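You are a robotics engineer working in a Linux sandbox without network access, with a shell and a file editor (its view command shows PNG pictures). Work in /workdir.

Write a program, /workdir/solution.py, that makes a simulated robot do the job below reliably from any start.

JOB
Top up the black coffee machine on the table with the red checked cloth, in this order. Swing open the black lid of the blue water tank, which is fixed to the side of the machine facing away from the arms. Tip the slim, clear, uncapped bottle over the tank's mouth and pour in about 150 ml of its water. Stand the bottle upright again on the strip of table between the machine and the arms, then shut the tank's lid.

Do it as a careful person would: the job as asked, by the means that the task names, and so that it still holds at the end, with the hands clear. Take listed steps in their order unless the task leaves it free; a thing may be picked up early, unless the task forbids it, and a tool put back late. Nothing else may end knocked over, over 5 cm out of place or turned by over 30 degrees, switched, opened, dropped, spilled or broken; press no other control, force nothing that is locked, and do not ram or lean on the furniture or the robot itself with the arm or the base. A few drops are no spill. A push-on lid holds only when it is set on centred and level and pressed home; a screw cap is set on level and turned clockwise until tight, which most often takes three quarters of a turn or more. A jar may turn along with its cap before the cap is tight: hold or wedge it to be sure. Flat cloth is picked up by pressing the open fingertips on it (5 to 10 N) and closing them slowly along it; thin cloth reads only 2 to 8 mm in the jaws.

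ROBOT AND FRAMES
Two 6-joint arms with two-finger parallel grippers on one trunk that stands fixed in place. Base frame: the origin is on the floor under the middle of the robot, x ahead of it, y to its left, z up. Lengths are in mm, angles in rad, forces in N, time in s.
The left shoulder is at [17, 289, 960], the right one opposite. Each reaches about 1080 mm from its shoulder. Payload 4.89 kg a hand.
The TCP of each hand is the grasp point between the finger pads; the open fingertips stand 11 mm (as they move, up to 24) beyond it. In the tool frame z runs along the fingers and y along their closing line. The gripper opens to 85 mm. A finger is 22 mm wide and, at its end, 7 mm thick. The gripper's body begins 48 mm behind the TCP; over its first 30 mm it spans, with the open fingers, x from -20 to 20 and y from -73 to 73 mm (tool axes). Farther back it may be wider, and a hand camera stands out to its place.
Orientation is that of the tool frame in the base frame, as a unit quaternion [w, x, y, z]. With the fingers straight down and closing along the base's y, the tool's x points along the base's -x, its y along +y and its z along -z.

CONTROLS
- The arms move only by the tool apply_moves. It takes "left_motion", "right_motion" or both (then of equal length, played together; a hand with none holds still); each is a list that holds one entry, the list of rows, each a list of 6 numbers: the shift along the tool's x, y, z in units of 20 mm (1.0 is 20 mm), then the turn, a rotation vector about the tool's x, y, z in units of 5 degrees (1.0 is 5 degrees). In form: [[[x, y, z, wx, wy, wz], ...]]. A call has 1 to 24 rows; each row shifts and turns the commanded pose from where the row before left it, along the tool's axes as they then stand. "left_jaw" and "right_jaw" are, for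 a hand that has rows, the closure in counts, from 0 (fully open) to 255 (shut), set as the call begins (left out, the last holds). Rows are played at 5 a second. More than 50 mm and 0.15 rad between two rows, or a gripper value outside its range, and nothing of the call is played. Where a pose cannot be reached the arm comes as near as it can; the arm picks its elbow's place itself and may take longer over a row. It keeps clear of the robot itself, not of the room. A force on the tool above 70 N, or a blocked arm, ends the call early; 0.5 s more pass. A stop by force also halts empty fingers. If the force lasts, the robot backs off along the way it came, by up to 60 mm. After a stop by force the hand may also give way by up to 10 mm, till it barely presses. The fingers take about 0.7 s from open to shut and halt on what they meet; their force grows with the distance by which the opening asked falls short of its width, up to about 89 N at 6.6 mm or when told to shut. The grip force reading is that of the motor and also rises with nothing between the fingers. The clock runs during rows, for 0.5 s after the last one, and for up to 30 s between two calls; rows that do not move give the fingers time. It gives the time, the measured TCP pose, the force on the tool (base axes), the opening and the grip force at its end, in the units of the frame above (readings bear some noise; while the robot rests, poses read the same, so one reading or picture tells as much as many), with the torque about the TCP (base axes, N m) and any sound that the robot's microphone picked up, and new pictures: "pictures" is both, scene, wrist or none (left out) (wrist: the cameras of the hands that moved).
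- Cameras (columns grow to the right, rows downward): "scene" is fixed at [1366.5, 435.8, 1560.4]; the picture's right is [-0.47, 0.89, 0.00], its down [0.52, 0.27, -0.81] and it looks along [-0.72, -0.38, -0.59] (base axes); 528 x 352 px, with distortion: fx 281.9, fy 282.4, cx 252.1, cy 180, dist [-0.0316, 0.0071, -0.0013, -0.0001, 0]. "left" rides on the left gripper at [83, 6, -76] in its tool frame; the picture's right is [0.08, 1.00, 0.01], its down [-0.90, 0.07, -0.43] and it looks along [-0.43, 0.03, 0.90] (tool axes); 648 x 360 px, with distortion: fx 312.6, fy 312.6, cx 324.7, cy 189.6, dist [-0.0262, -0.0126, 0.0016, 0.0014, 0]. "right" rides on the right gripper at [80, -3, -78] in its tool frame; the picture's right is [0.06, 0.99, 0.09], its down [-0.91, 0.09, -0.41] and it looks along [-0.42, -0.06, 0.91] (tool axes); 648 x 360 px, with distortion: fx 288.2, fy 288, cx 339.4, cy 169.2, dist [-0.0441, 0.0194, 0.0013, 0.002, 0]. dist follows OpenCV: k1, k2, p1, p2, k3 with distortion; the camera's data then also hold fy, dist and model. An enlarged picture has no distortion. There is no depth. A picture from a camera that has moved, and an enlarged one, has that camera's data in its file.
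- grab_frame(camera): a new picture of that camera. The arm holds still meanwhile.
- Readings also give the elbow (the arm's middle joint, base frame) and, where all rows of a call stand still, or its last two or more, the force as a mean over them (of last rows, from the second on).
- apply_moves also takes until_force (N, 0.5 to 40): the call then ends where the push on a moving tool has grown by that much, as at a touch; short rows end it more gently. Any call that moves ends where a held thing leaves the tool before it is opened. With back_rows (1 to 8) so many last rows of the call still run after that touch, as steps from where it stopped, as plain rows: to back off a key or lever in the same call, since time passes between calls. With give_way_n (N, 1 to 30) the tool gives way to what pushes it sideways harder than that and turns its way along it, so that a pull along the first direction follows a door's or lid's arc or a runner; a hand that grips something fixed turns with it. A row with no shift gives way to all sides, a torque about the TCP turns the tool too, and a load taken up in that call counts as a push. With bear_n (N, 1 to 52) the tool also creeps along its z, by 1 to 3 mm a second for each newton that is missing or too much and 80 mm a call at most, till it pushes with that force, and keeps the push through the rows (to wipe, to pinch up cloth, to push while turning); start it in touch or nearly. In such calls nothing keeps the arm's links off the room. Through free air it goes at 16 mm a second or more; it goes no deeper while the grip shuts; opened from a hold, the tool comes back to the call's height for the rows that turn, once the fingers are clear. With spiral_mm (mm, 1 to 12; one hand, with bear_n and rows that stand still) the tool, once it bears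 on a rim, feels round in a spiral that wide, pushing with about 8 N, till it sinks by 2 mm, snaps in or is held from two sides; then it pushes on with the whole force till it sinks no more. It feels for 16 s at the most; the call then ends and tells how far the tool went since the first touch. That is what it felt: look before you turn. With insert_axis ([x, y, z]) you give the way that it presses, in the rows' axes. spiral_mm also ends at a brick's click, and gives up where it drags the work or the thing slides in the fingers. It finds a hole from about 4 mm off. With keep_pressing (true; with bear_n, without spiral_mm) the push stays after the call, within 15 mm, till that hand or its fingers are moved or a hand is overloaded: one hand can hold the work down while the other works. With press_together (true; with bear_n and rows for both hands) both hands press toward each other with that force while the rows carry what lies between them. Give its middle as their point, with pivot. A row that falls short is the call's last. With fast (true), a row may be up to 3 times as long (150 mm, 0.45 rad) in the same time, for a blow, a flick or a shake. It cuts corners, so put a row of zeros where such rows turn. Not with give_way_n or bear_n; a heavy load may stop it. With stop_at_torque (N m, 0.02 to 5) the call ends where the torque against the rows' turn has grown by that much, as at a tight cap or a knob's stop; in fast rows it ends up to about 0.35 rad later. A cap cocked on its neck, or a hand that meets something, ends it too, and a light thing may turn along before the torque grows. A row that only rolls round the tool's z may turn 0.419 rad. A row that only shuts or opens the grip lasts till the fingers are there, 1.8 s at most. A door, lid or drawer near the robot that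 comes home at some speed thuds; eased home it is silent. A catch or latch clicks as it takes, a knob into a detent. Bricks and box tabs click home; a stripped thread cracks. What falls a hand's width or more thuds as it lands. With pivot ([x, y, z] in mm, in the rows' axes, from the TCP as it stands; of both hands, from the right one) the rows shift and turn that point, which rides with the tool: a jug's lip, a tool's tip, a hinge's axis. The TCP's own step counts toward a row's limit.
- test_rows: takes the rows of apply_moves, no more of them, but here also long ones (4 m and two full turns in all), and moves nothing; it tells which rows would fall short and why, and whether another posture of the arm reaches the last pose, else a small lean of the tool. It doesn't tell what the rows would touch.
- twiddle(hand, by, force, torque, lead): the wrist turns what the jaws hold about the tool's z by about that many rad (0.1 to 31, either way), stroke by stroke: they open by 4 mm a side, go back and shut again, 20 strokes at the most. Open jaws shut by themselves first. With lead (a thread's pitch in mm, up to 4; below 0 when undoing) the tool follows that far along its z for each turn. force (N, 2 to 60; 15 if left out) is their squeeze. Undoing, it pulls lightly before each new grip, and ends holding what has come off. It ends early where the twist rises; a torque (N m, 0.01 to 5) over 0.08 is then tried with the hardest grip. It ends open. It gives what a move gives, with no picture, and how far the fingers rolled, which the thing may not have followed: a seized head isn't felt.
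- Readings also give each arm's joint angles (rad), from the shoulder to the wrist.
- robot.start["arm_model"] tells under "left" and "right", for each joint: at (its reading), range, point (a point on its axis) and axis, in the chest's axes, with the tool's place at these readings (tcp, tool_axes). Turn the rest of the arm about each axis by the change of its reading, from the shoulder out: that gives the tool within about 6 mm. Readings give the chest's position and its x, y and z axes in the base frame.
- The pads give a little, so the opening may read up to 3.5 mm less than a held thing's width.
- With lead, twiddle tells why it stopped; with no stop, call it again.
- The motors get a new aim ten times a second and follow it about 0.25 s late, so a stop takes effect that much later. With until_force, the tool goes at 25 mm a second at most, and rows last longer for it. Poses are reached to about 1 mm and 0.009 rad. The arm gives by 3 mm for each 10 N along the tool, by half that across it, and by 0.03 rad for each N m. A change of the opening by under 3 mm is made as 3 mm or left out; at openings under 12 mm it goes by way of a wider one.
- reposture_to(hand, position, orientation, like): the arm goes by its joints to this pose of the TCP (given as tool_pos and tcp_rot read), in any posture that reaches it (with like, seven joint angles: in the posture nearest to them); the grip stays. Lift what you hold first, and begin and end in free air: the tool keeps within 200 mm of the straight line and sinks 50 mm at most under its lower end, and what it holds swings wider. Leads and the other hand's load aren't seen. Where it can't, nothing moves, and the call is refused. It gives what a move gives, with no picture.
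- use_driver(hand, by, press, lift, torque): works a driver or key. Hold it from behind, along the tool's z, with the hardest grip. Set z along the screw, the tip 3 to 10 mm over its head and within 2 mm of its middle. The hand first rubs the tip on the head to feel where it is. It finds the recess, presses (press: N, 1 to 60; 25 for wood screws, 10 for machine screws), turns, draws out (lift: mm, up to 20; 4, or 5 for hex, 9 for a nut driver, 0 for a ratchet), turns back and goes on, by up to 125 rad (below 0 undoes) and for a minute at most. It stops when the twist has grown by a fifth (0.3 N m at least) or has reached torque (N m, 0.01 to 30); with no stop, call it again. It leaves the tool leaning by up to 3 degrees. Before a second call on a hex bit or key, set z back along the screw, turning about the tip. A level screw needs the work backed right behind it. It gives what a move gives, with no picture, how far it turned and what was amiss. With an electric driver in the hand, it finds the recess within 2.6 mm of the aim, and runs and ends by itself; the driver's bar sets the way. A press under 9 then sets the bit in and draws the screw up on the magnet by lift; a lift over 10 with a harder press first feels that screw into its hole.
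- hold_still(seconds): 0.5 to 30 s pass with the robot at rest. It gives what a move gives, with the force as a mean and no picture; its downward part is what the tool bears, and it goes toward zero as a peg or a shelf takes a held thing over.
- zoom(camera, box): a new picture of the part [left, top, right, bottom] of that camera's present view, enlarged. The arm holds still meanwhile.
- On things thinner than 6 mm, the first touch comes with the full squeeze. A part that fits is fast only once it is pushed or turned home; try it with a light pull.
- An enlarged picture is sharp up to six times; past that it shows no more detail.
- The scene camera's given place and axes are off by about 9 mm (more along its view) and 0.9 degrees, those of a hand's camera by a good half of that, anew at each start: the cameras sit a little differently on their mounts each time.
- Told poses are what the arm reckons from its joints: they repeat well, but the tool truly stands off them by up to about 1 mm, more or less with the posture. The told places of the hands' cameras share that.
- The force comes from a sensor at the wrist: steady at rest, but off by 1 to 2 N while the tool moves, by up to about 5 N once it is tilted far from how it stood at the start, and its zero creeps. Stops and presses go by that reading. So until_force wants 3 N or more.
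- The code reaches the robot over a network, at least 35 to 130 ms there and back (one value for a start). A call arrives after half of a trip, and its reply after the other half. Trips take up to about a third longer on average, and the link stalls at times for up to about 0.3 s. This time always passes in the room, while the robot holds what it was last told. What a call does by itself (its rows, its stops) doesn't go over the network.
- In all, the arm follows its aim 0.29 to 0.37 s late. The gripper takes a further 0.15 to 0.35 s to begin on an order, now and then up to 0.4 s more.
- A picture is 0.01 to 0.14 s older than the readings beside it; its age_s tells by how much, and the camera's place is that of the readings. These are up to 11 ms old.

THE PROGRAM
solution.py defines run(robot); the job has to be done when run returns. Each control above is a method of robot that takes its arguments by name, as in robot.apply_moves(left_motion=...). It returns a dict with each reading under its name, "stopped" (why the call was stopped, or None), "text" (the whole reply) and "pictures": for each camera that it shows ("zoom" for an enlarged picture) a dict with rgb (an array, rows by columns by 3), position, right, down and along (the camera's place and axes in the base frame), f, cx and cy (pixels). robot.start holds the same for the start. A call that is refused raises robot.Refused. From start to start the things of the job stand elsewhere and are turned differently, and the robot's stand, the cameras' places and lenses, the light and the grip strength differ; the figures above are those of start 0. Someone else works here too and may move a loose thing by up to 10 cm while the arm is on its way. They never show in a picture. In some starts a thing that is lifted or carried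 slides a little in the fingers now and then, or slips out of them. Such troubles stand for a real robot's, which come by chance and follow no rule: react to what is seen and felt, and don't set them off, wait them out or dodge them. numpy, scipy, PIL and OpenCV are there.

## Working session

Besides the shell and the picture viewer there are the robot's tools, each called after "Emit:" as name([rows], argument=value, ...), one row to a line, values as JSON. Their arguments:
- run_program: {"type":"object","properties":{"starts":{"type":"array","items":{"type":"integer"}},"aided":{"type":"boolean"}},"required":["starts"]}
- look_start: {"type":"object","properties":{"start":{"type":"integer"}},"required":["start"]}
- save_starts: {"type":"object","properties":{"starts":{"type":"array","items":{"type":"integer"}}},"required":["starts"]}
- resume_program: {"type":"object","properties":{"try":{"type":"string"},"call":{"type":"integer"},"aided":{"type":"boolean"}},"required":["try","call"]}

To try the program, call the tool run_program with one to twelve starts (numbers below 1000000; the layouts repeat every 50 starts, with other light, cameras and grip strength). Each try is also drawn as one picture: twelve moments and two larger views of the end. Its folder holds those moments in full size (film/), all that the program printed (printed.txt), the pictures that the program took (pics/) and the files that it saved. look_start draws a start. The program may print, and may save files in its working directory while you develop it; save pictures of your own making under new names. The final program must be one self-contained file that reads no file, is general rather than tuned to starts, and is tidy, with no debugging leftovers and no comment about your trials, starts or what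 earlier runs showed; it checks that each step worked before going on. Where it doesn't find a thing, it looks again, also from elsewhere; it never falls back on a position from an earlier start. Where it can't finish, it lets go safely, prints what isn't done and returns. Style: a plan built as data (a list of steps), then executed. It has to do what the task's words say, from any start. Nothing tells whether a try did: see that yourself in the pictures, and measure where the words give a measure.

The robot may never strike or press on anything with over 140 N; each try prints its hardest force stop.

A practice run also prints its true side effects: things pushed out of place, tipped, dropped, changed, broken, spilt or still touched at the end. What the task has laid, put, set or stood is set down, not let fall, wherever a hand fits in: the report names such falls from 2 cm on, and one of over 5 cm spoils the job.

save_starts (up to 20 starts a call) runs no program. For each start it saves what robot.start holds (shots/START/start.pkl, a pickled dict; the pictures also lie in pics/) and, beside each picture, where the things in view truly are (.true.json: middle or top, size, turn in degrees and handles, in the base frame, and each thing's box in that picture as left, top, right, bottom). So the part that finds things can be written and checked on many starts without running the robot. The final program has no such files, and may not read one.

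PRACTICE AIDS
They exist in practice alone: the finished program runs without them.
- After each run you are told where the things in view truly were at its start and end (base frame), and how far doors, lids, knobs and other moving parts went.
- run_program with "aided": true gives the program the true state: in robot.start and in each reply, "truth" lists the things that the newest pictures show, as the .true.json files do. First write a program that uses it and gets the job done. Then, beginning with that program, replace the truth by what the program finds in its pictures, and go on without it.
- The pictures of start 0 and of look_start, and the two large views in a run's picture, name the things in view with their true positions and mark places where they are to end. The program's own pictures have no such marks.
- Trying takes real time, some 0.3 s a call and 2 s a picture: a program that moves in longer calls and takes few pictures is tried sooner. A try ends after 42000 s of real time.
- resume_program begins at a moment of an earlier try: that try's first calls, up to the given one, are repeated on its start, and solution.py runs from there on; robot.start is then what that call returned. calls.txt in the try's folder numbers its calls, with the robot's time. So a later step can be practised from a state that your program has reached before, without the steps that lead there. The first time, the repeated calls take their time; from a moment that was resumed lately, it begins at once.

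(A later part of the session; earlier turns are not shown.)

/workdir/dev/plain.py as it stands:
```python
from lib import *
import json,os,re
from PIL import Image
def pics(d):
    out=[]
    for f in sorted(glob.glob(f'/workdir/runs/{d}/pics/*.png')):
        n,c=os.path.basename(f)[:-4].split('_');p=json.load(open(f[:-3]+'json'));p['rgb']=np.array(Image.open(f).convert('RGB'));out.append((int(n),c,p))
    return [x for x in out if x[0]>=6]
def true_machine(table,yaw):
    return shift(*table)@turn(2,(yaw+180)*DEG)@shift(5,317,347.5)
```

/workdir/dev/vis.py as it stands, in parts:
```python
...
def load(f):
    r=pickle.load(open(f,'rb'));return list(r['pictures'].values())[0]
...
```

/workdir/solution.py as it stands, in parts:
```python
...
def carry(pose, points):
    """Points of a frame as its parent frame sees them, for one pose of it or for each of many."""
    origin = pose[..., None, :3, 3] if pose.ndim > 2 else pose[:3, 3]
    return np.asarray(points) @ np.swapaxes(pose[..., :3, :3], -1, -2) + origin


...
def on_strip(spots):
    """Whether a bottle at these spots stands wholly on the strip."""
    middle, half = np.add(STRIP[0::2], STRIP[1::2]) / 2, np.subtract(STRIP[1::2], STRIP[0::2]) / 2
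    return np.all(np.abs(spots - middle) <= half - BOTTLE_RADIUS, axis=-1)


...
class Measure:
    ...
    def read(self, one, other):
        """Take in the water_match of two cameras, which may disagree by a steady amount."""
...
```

```bash
cd /workdir && sed -n 1260,1600p solution.py
```

```text
    # ------------------------------------------------------------ the lid

    def reach_lid(self, side, angle):
        """Set shut fingertips just below (side -1) or above (1) where the handle is at this angle."""
        stroke = max((choose_stroke(self.room, hand, side) for hand in SIDES), key=lambda stroke: stroke.merit)
        if stroke.merit <= 0:
            raise Failed("no hand has room at the lid")
        self.rest(OTHER[stroke.hand])
        self.hands.set_jaw(stroke.hand, SHUT)
        touch = stroke.poses(self.room.machine, angle)[0]
        self.go(stroke.hand, solve_arm(stroke.hand, touch @ BACK_OFF))
        if self.hands.glide(stroke.hand, [touch], mm=5, until_force=6):
            self.hands.glide(stroke.hand, [touch @ BACK_OFF], mm=8)
            raise Failed("something is in the way at the lid")
        self.room.lid_angles = tuple(np.linspace(0, LID_OPEN, 5))
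        return stroke

    def sweep(self, stroke, start, end, step, **options):
        """Push along the lid's arc; returns whether that was stopped, and the angle reached."""
        angles = np.linspace(start, end, int(np.ceil(abs(end - start) / step)) + 1)[1:]
        stopped = self.hands.glide(stroke.hand, stroke.poses(self.room.machine, angles), mm=10, **options)
        angles = np.arange(-15, 95, 0.25) * DEG
        away = (stroke.poses(self.room.machine, angles) - self.hands.pose(stroke.hand))[:, :3, 3]
        return stopped, angles[np.linalg.norm(away, axis=1).argmin()]

    def work_latch(self, stroke, angles):
        """Push on bit by bit till the latch clicks or the push gets too hard; returns that and the angle reached."""
        rest = self.hands.force(stroke.hand)
        for start, end in zip(angles, angles[1:]):
            stopped, angle = self.sweep(stroke, start, end, 0.75 * DEG)
            heard = self.hands.reading["text"]
            push = np.linalg.norm(self.hands.force(stroke.hand) - rest)
            if "click" in heard + self.hands.reading["text"] and stroke.side > 0:
                return "clicked", angle
            if stopped or push > LATCH_FORCE:
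                return "stuck", angle
        return "free", angle

    def leave_lid(self, stroke, angle):
        touch = stroke.poses(self.room.machine, angle + stroke.side * 4 * DEG)[0]
        self.hands.glide(stroke.hand, [touch, touch @ BACK_OFF], mm=8)

    def open_lid(self):
        """Lift the lid by its handle till it is felt to stand at its stop."""
        stroke = self.reach_lid(-1, -LID_LEAD)
        latch, angle = self.work_latch(stroke, np.linspace(-LID_LEAD, 12 * DEG, 11))
        stopped = latch == "stuck"
        for end, step, force in (70 * DEG, 2 * DEG, 15), (LID_OPEN + 8 * DEG, 0.75 * DEG, 6):
            if not stopped:
                stopped, angle = self.sweep(stroke, angle, end, step, until_force=force)
        self.leave_lid(stroke, angle)
        if not stopped or abs(angle - LID_OPEN) > 6 * DEG:
            raise Failed("the lid did not come to its stop")
        self.room.lid_angles = (LID_OPEN,)
        self.rest(stroke.hand)
        self.hands.set_jaw(stroke.hand, OPEN)

    def shut_lid(self):
        """Swing the lid down by its handle and press till its latch clicks."""
        stroke = self.reach_lid(1, LID_OPEN + LID_LEAD)
        stopped, angle = self.sweep(stroke, LID_OPEN + LID_LEAD, 6 * DEG, 2 * DEG, until_force=15)
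        latch = "clicked" if "click" in self.hands.reading["text"] else "stuck" if stopped else "free"
        if latch == "free":
            latch, angle = self.work_latch(stroke, np.arange(6, -17, -1) * DEG)
        self.leave_lid(stroke, max(angle, 0))
        if latch != "clicked":
            raise Failed("the lid did not click shut")
        self.room.lid_angles = (0.0,)

    # ------------------------------------------------------------ the bottle

    def stance(self, grip, spot):
        """The tool's pose with the bottle standing at this spot."""
        room = replace(self.room_for(self.leg.hand), bottle=None)
        merits, spins, _ = choose_stances(room, self.leg.hand, grip, spot[None], 3 * DEG)
        if merits[0] <= 0:
            raise Failed(f"the {self.leg.hand} hand has no room at the bottle's place")
        return room.standing(spot) @ turn(2, spins[0]) @ grip

    def find_bottle(self, hand, near=None):
        """Look toward the bottle from one side after another till two views agree on where it stands."""
        self.rest(OTHER[hand])
        views = []
        for reach in 130, 130, 130, 130, 350, 350:
            pose, distances = shift(*self.room.bottle, TABLE_Z), (180 + reach, 360 + reach)
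            self.face(hand, bottle_subject(pose, (45 * DEG, 80 * DEG), distances), views[-2:], near)
            views.append(self.look(hand))
            merits, spot = spot_bottle(self.room, views[-2:], self.room.bottle, reach)
            if merits[-1] > BOTTLE_SEEN:
                self.room.bottle = spot
                if len(views) > 1 and merits[0] > BOTTLE_SEEN:
                    for view in views[-2:]:
                        self.measure.preview(water_match(view, self.room.standing(spot)))
                    return
        raise Failed("the bottle is not seen standing on the table")

    def sees_bottle(self, hand):
        """Whether the bottle stands where the hand expects it; its place is put right across the line of sight."""
        view = self.look(hand)
        merits, spot = spot_bottle(self.room, [view], self.room.bottle, 130)
        elsewhere = np.linalg.norm(spot - self.room.bottle) > 15
        if elsewhere and merits[0] > BOTTLE_SEEN:
            self.room.bottle = spot
        if elsewhere or merits[0] < BOTTLE_CONFIRMED:
            return False
        across = (np.linalg.inv(self.room.machine) @ self.hands.pose(hand))[:2, 1]
        self.room.bottle = self.room.bottle + 0.7 * across * (across @ (spot - self.room.bottle))
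        self.measure.preview(water_match(view, self.room.standing(self.room.bottle)))
        return True

    def holds_bottle(self):
        return GRIP_WIDTH + 3.5 < self.hands.width(self.leg.hand) < OPEN - 3

    def let_go(self, retreat):
        """Open the hand that works on the bottle and draw it straight to a pose clear of it."""
        hand = self.leg.hand
        self.hands.set_jaw(hand, OPEN)
        if self.hands.width(hand) < OPEN - 3:
            raise Failed(f"the {hand} hand did not open")
        self.grip = None
        if self.hands.glide(hand, [retreat], mm=8):
            raise Failed(f"the {hand} hand cannot draw back from the bottle")

    def pick_up(self):
        """Close in on the bottle with an eye on it, grip it and lift it."""
        hands, hand, grip = self.hands, self.leg.hand, self.leg.grip
        planned = self.room.bottle
        self.rest(OTHER[hand])
        self.find_bottle(hand, solve_arm(hand, self.stance(grip, planned)))
        if np.linalg.norm(self.room.bottle - planned) > 15:
            raise Failed("the bottle has been moved")
        pose = self.stance(grip, self.room.bottle)
        self.go(hand, solve_arm(hand, pose @ STAND_OFF))
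        for back in 50, 0:
            if not self.sees_bottle(hand):
                self.let_go(pose @ STAND_OFF)
                raise Failed("the bottle has been moved")
            pose[:3, 3] = carry(self.room.standing(self.room.bottle), grip[:3, 3])
            if hands.glide(hand, pose @ shift(0, 0, [-back - 40, -back]), mm=5, until_force=8):
                self.let_go(pose @ STAND_OFF)
                raise Failed("something is in the way at the bottle")
        hands.set_jaw(hand, GRIP_WIDTH)
        self.grip, self.room.bottle, self.times_unseen = grip, None, 0
        if self.holds_bottle():
            hands.glide(hand, [LIFT @ pose], mm=5)
        if not self.holds_bottle():
            raise Failed("the bottle did not stay in the hand")

    def lower(self, pose):
        """Lower the bottle till it bears: at this pose or, if it has slid in the hand, where that is felt twice."""
        hands, hand, expected = self.hands, self.leg.hand, pose[2, 3]
        for way in [LIFT @ pose], [], [], []:
            stopped = hands.glide(hand, [*way, shift(0, 0, -SAG) @ pose], mm=2, until_force=6)
            if not self.holds_bottle():
                raise Failed("the bottle did not stay in the hand")
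            if "force" not in (stopped or ""):
                self.grip = shift(0, 0, -0.7 * SAG) @ self.grip
                break
            if abs(hands.pose(hand)[2, 3] - expected) < SAME_HEIGHT:
                return
            expected = hands.pose(hand)[2, 3]
        hands.glide(hand, [LIFT @ pose], mm=5)
        raise Failed("the bottle was not felt to meet the table")

    def put_down(self):
        """Stand the bottle on a bare spot of the table, let go and see that it stands."""
        hand = self.leg.hand
        self.rest(OTHER[hand])
        spot = choose_spot(self.room_for(hand), hand, self.grip, self.leg.spot)
        pose = self.stance(self.grip, spot)
        self.go(hand, solve_arm(hand, LIFT @ pose))
        self.lower(pose)
        self.room.bottle = spot
        self.let_go(self.hands.aim[hand] @ STAND_OFF)
        if not self.sees_bottle(hand):
            self.find_bottle(hand)

    def take_bottle(self):
        """Get the bottle into the hand that is to pour."""
        if self.grip is not None:
            self.put_down()
        for self.leg in choose_legs(self.room, with_pour=True):
            self.pick_up()
            if self.leg.tipping is not None:
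                return
            self.put_down()

    def stand_bottle(self):
        """Leave the bottle standing on the strip."""
        if self.grip is not None:
            self.put_down()
        else:
            self.find_bottle(self.leg.hand)
        if not on_strip(self.room.bottle):
            for self.leg in choose_legs(self.room, with_pour=False):
                self.pick_up()
                self.put_down()
        if not on_strip(self.room.bottle):
            raise Failed("the bottle stands beside the strip")

    # ------------------------------------------------------------ the water

    def tip(self, tilts):
        """Lead the bottle over the tank through these tilts, one row for each where they lie close."""
        poses = self.room.machine @ tipped(self.leg.tipping, tilts) @ self.leg.grip
        stopped = self.hands.glide(self.leg.hand, poses)
        if stopped or not self.holds_bottle():
            raise Failed(f"the bottle could not be tipped: {stopped or 'it has left the hand'}")

    def tip_to(self, end):
        start = np.arccos(self.hands.aim[self.leg.hand][2, :3] @ self.leg.grip[2, :3])
        self.tip(np.linspace(start, end, int(abs(end - start) / (3 * DEG)) + 2))

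    def present(self):
        """Hold the bottle aslant over the tank and turn the other hand's camera on it; returns what that faces."""
        hand = self.leg.hand
        merit, tipping = choose_tipping(self.room, hand, self.grip, self.hands.joints(hand), [self.leg.tipping])
        if merit <= 0 or self.grip[2, 3] > HIGHEST_GRIP or self.times_unseen > 1:
            self.put_down()
            raise Failed("the bottle sits badly in the hand")
        self.leg.grip, self.leg.tipping = self.grip, tipping
        joints = solve_arm(hand, self.room.machine @ tipped(tipping, TILTS) @ self.grip)
        self.rest(OTHER[hand])
        self.go(hand, joints[0])
        subject = bottle_subject(tipped(tipping, GAUGE_TILTS.mean())[0], (62 * DEG, 105 * DEG), (340, 720), 0.7)
        self.face(OTHER[hand], subject, self.gauged_from, later=joints)
        return subject

    def gauge(self, subject):
        """See with both hands' cameras, at several tilts, how the bottle sits and how much water it holds."""
        hand, sightings = self.leg.hand, []
        for tilt in GAUGE_TILTS:
            self.tip_to(tilt)
            sightings += [(view, self.hands.pose(hand)) for view in (self.look(hand), self.look(OTHER[hand], subject))]
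        self.gauged_from = [sightings[-1][0]]
        merit, grip, poses = see_grip(self.room, hand, sightings, self.grip)
        if merit < BOTTLE_CONFIRMED:
            self.times_unseen += 1
            raise Failed("the bottle does not show in the hand")
        self.grip, self.times_unseen = grip, 0
        if grip[2, 3] > HIGHEST_GRIP:
            raise Failed("the bottle has slid in the hand")
        matches = [water_match(view, pose, place_balls(tool, hand_balls(HELD_WIDTH)))
                   for (view, tool), pose in zip(sightings, poses)]
        self.measure.read(*np.reshape(matches, (len(GAUGE_TILTS), 2, -1)).mean(0))

    def splash(self):
        """Tip the bottle for a moment, if it has room for that as it now sits."""
        path = self.room.machine @ tipped(self.leg.tipping[None], TILTS) @ self.grip
        _, _, gap = self.room_for(self.leg.hand).rate(self.leg.hand, path, laden_balls(self.grip))
        if gap <= 0:
            raise Failed("the bottle has no room to be tipped as it sits")
        self.leg.grip = self.grip
        course = self.measure.next_splash()
        self.tip_to(course[0])
        self.tip(course[1:])

    def pour(self):
        """Pour splash by splash, gauging the water in between, till the amount is in the tank."""
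        if self.grip is None or self.leg.tipping is None:
            self.take_bottle()
        subject = self.present()
        try:
            for _ in range(8):
                self.gauge(subject)
                if self.measure.poured > AMOUNT - NEAR_ENOUGH:
                    print(f"Poured {self.measure.poured:.0f} ml.")
                    return
                self.splash()
            raise Failed(f"only {self.measure.poured:.0f} ml have run out")
        finally:
            if self.holds_bottle():
                self.tip_to(CARRY_TILT)

    # ------------------------------------------------------------ after a mishap

    def recover(self):
        """Take stock after a failed attempt: a bottle that has left the hand is given room and sought below it."""
        if self.grip is not None and not self.holds_bottle():
            hand = self.leg.hand
            pose = self.hands.aim[hand] = self.hands.pose(hand)
            self.room.bottle = (np.linalg.inv(self.room.machine) @ pose @ np.linalg.inv(self.grip))[:2, 3]
            retreats = np.array([pose @ STAND_OFF, LIFT @ pose @ STAND_OFF, LIFT @ pose])
            _, _, gap = self.room_for(hand).rate(hand, retreats[:, None], hand_balls(OPEN))
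            self.let_go(retreats[gap.argmax()] if gap.max() > 0 else pose)

    def give_up(self):
        if self.grip is not None:
            self.put_down()
        self.stand_back()


# ---------------------------------------------------------------- the plan

@dataclass
class Step:
    """One step of the job; unless it is vital, the steps after it are done even if it fails."""
    name: str
    action: object
    attempts: int = 3
    vital: bool = True


PLAN = [
    Step("find the machine and the bottle", Job.survey),
    Step("open the tank's lid", Job.open_lid),
    Step("pick up the bottle", Job.take_bottle, attempts=6),
    Step(f"pour {AMOUNT:.0f} ml into the tank", Job.pour, attempts=10, vital=False),
    Step("stand the bottle on the strip", Job.stand_bottle, attempts=5),
    Step("shut the tank's lid", Job.shut_lid),
    Step("move the hands clear", Job.stand_back),
]
GIVE_UP = Step("let go and move the hands clear", Job.give_up)


def carry_out(step, job, robot):
    """Try a step till it works or its attempts are used up; returns whether it worked."""
    for _ in range(step.attempts):
        try:
            job.recover()
            step.action(job)
            return True
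        except (Failed, robot.Refused) as trouble:
            print(f"Could not {step.name}: {trouble}.")
    return False


def run(robot):
    job, undone = Job(robot), []
    for k, step in enumerate(PLAN):
        if not carry_out(step, job, robot):
            undone.append(step)
            if step.vital:
                undone += PLAN[k + 1:-1]
                if not carry_out(GIVE_UP, job, robot):
                    undone.append(GIVE_UP)
                break
    print("Not done: " + "; ".join(step.name for step in undone) + "." if undone else "The job is done.")
```

```bash
cd /workdir/dev && export OMP_NUM_THREADS=1 OPENBLAS_NUM_THREADS=1 && python - <<'EOF'
from plain import *
for l in open('../runs/041.txt'):
    s,bx,by,ex,ey,tx,ty,tz,yaw=map(int,l.split())
    M=true_machine([tx,ty,tz],yaw)
    p=carry(np.linalg.inv(M),[ex,ey,tz])[:2]; q=carry(np.linalg.inv(M),[bx,by,tz])[:2]
    print(s,'start',q.round(),'end',p.round(),'on strip',on_strip(p))
EOF
diff ../solution.py ../runs/041_start48/solution.py && echo "solution.py identical to the one run"; for s in 40 41 42 43 44 45 46 47 48 49; do echo "-- $s"; cat ../runs/041_start$s/printed.txt; done; ls -la /tmp/v4*.png
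```

```text
40 start [-158. -292.] end [-166. -319.] on strip True
41 start [-205. -316.] end [-195. -315.] on strip True
42 start [-159. -308.] end [-172. -320.] on strip True
43 start [-159. -294.] end [-171. -314.] on strip True
44 start [-187. -342.] end [-198. -320.] on strip True
45 start [-199. -341.] end [-197. -318.] on strip True
46 start [-222. -334.] end [-193. -322.] on strip True
47 start [-111. -278.] end [-115. -320.] on strip True
48 start [-159. -258.] end [-116. -323.] on strip True
49 start [-218. -318.] end [-196. -319.] on strip True
solution.py identical to the one run
-- 40
Could not pour 150 ml into the tank: the bottle has no room to be tipped as it sits.
Could not pour 150 ml into the tank: the bottle sits badly in the hand.
Could not pour 150 ml into the tank: the bottle has slid in the hand.
Could not pour 150 ml into the tank: the bottle sits badly in the hand.
Poured 154 ml.
The job is done.
-- 41
Poured 153 ml.
The job is done.
-- 42
Poured 154 ml.
The job is done.
-- 43
Poured 148 ml.
The job is done.
-- 44
Poured 154 ml.
The job is done.
-- 45
Poured 151 ml.
The job is done.
-- 46
Poured 149 ml.
The job is done.
-- 47
Poured 151 ml.
The job is done.
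-- 48
Poured 167 ml.
The job is done.
-- 49
Poured 153 ml.
The job is done.
-rw-r--r-- 1 agent agent 1478860 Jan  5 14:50 /tmp/v40.png
-rw-r--r-- 1 agent agent  987122 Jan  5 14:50 /tmp/v41.png
-rw-r--r-- 1 agent agent 1075930 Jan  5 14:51 /tmp/v42.png
-rw-r--r-- 1 agent agent 1269262 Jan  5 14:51 /tmp/v43.png
-rw-r--r-- 1 agent agent 1145444 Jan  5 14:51 /tmp/v44.png
-rw-r--r-- 1 agent agent  887680 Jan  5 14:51 /tmp/v45.png
-rw-r--r-- 1 agent agent  982716 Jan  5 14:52 /tmp/v46.png
-rw-r--r-- 1 agent agent 1268260 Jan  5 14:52 /tmp/v47.png
-rw-r--r-- 1 agent agent  930397 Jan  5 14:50 /tmp/v48.png
-rw-r--r-- 1 agent agent 1000947 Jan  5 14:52 /tmp/v49.png
```

View /workdir/runs/041_start40/film.png

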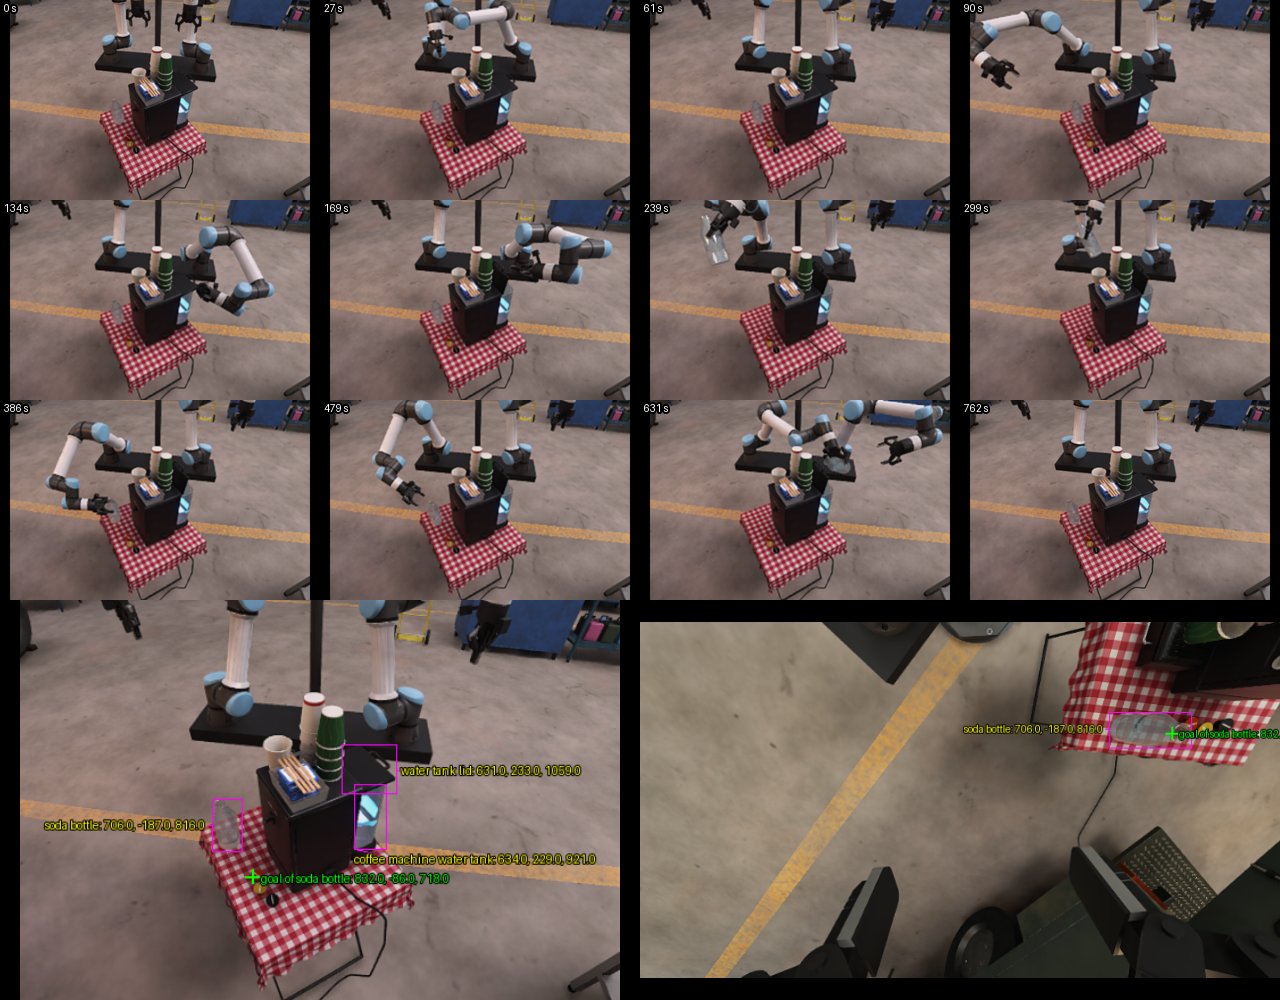

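View /tmp/v47.png

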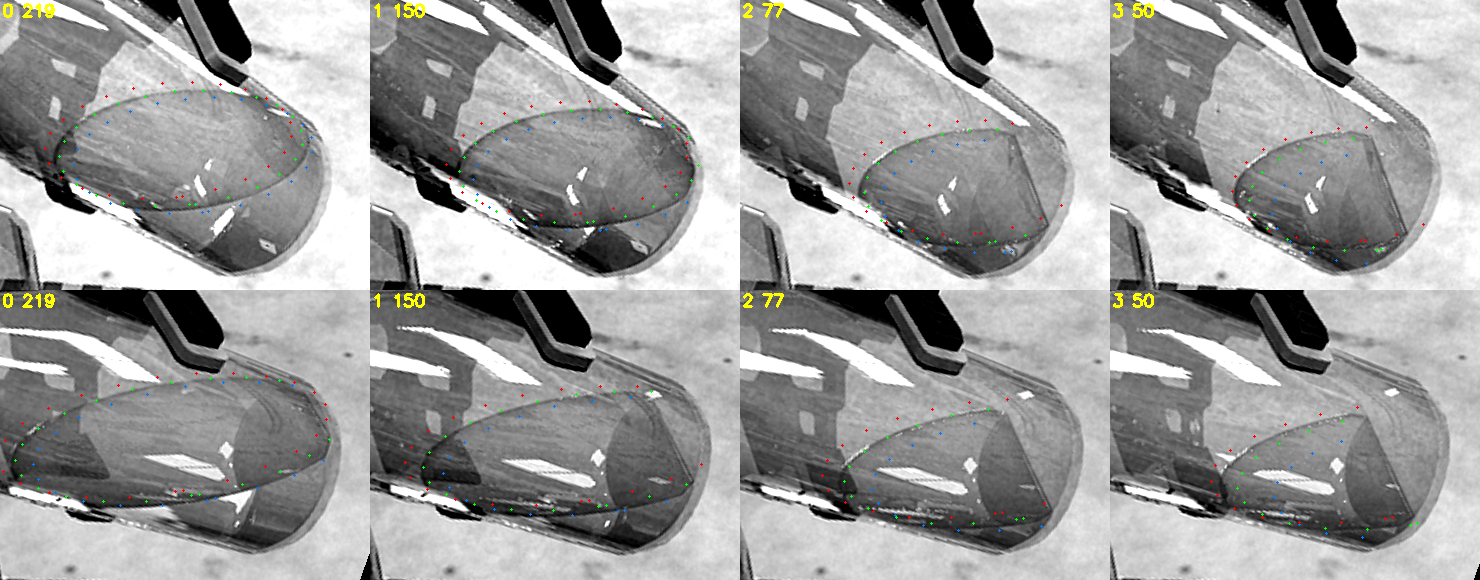

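View /tmp/v48.png

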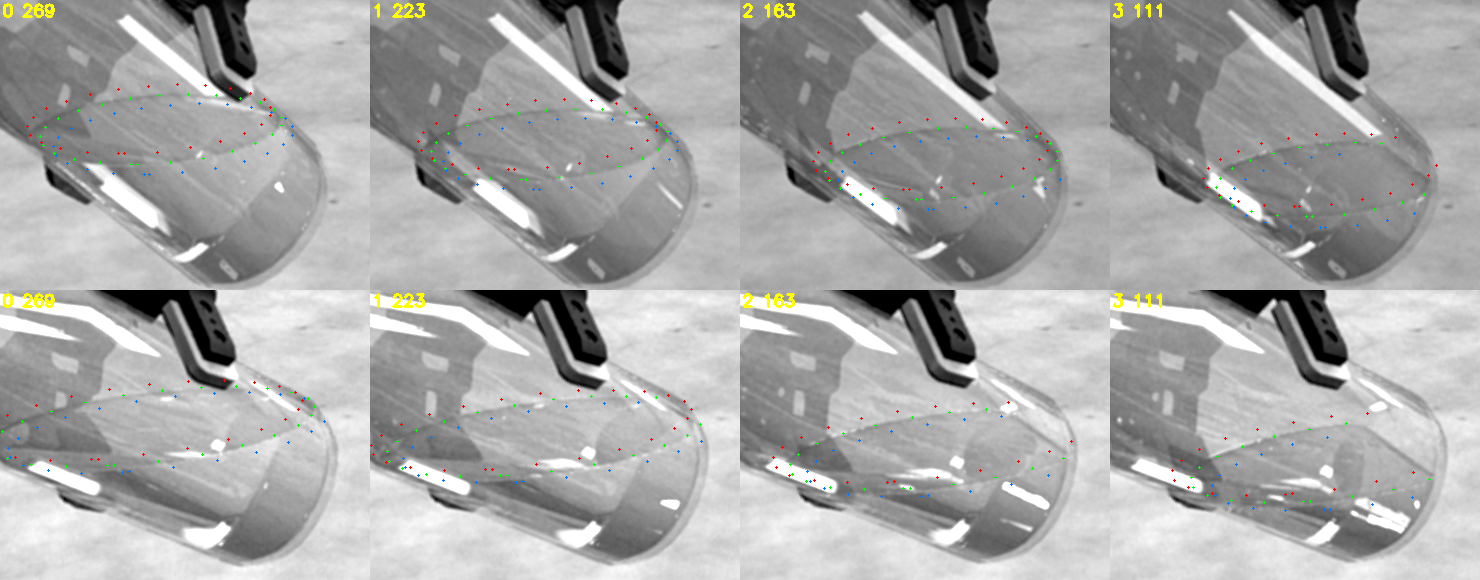

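```bash
cd /workdir && cat shots/40/pics/000_scene.true.json | python -c "import json,sys; d=json.load(sys.stdin); print(json.dumps(d)[:2500])"; python -c "import ast;ast.parse(open('solution.py').read());print('parses')"; grep -nE "open\(|pickle|np\.load|imread|truth" solution.py
```

```text
{"time_s": 0.0, "things": [{"name": "water tank lid", "centre": [631.0, 233.0, 1064.0], "handles": [[583.0, 291.0, 1072.0]], "moves": "turns", "axis": [0.79, 0.61, 0.0], "pivot": [641.0, 168.0, 1066.0], "now": 5.7, "shut_open": [0.0, 80.0], "box": [283, 125, 331, 170]}, {"name": "soda bottle", "centre": [696.0, -161.0, 816.0], "size": [80.0, 76.0, 195.0], "yaw": -12.0, "tilt": 0, "foot_top_z": [718.0, 913.0], "box": [176, 174, 201, 219]}, {"name": "coffee machine water tank", "centre": [634.0, 229.0, 921.0], "size": [116.0, 174.0, 255.0], "yaw": -52.0, "tilt": 0, "foot_top_z": [794.0, 1049.0], "box": [294, 160, 322, 219]}, {"name": "coffee table", "top": [832.0, -86.0, 718.0], "size": [480.0, 120.0], "yaw": -142.0}, {"name": "paper cup", "centre": [648.0, 94.0, 1233.0], "size": [71.0, 68.0, 85.0], "yaw": -179.0, "tilt": 180, "foot_top_z": [1190.0, 1275.0], "box": [246, 81, 269, 118]}, {"name": "paper cup", "centre": [648.0, 94.0, 1198.0], "size": [71.0, 68.0, 85.0], "yaw": -179.0, "tilt": 180, "foot_top_z": [1156.0, 1241.0], "box": [246, 114, 262, 128]}, {"name": "paper cup", "centre": [648.0, 94.0, 1164.0], "size": [71.0, 68.0, 85.0], "yaw": -179.0, "tilt": 180, "foot_top_z": [1121.0, 1206.0], "box": [246, 125, 261, 138]}, {"name": "paper cup", "centre": [706.0, 145.0, 1233.0], "size": [71.0, 68.0, 85.0], "yaw": -179.0, "tilt": 180, "foot_top_z": [1190.0, 1275.0], "box": [260, 93, 286, 132]}, {"name": "paper cup", "centre": [648.0, 94.0, 1129.0], "size": [71.0, 68.0, 85.0], "yaw":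 -179.0, "tilt": 180, "foot_top_z": [1087.0, 1172.0], "box": [246, 133, 261, 146]}, {"name": "paper cup", "centre": [706.0, 145.0, 1198.0], "size": [71.0, 68.0, 85.0], "yaw": -179.0, "tilt": 180, "foot_top_z": [1156.0, 1241.0], "box": [260, 127, 285, 141]}, {"name": "paper cup", "centre": [706.0, 145.0, 1164.0], "size": [71.0, 68.0, 85.0], "yaw": -179.0, "tilt": 180, "foot_top_z": [1121.0, 1206.0], "box": [260, 138, 284, 152]}, {"name": "capsule flap", "centre": [598.0, 17.0, 1028.0], "handles": [[559.0, -13.0, 1028.0]], "moves": "turns", "axis": [-0.61, 0.79, 0.0], "pivot": [632.0, 44.0, 1028.0], "now": -0.0, "shut_open": [0.0, 85.0], "box": [238, 131, 247, 139]}, {"name": "paper cup", "centre": [706.0, 145.0, 1129.0], "size": [71.0, 68.0, 85.0], "yaw": -179.0, "tilt": 180, "foot_top_z": [1087.0, 1172.0], "box": [259, 147, 284, 160]}, {"name": "paper cup", "centre": [712.0, 11.0, 1129.0], "size": [71.0, 68.0, 85.0], "yaw": -179.0, "tilt": 0, "foot_top_z": [1087.0, 1172.0], "box"
parses
```

View /tmp/v40.png

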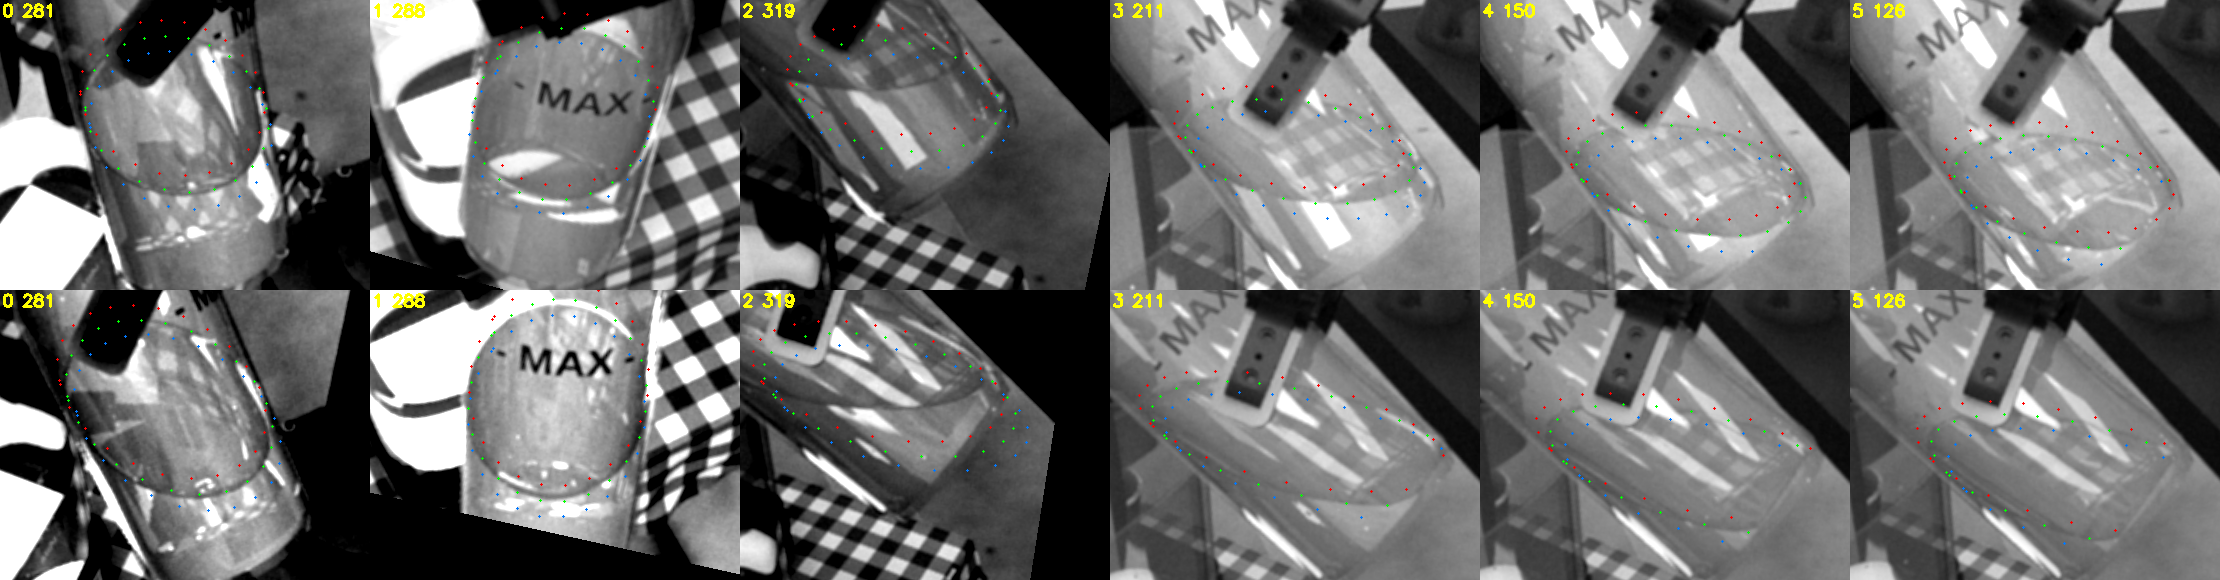

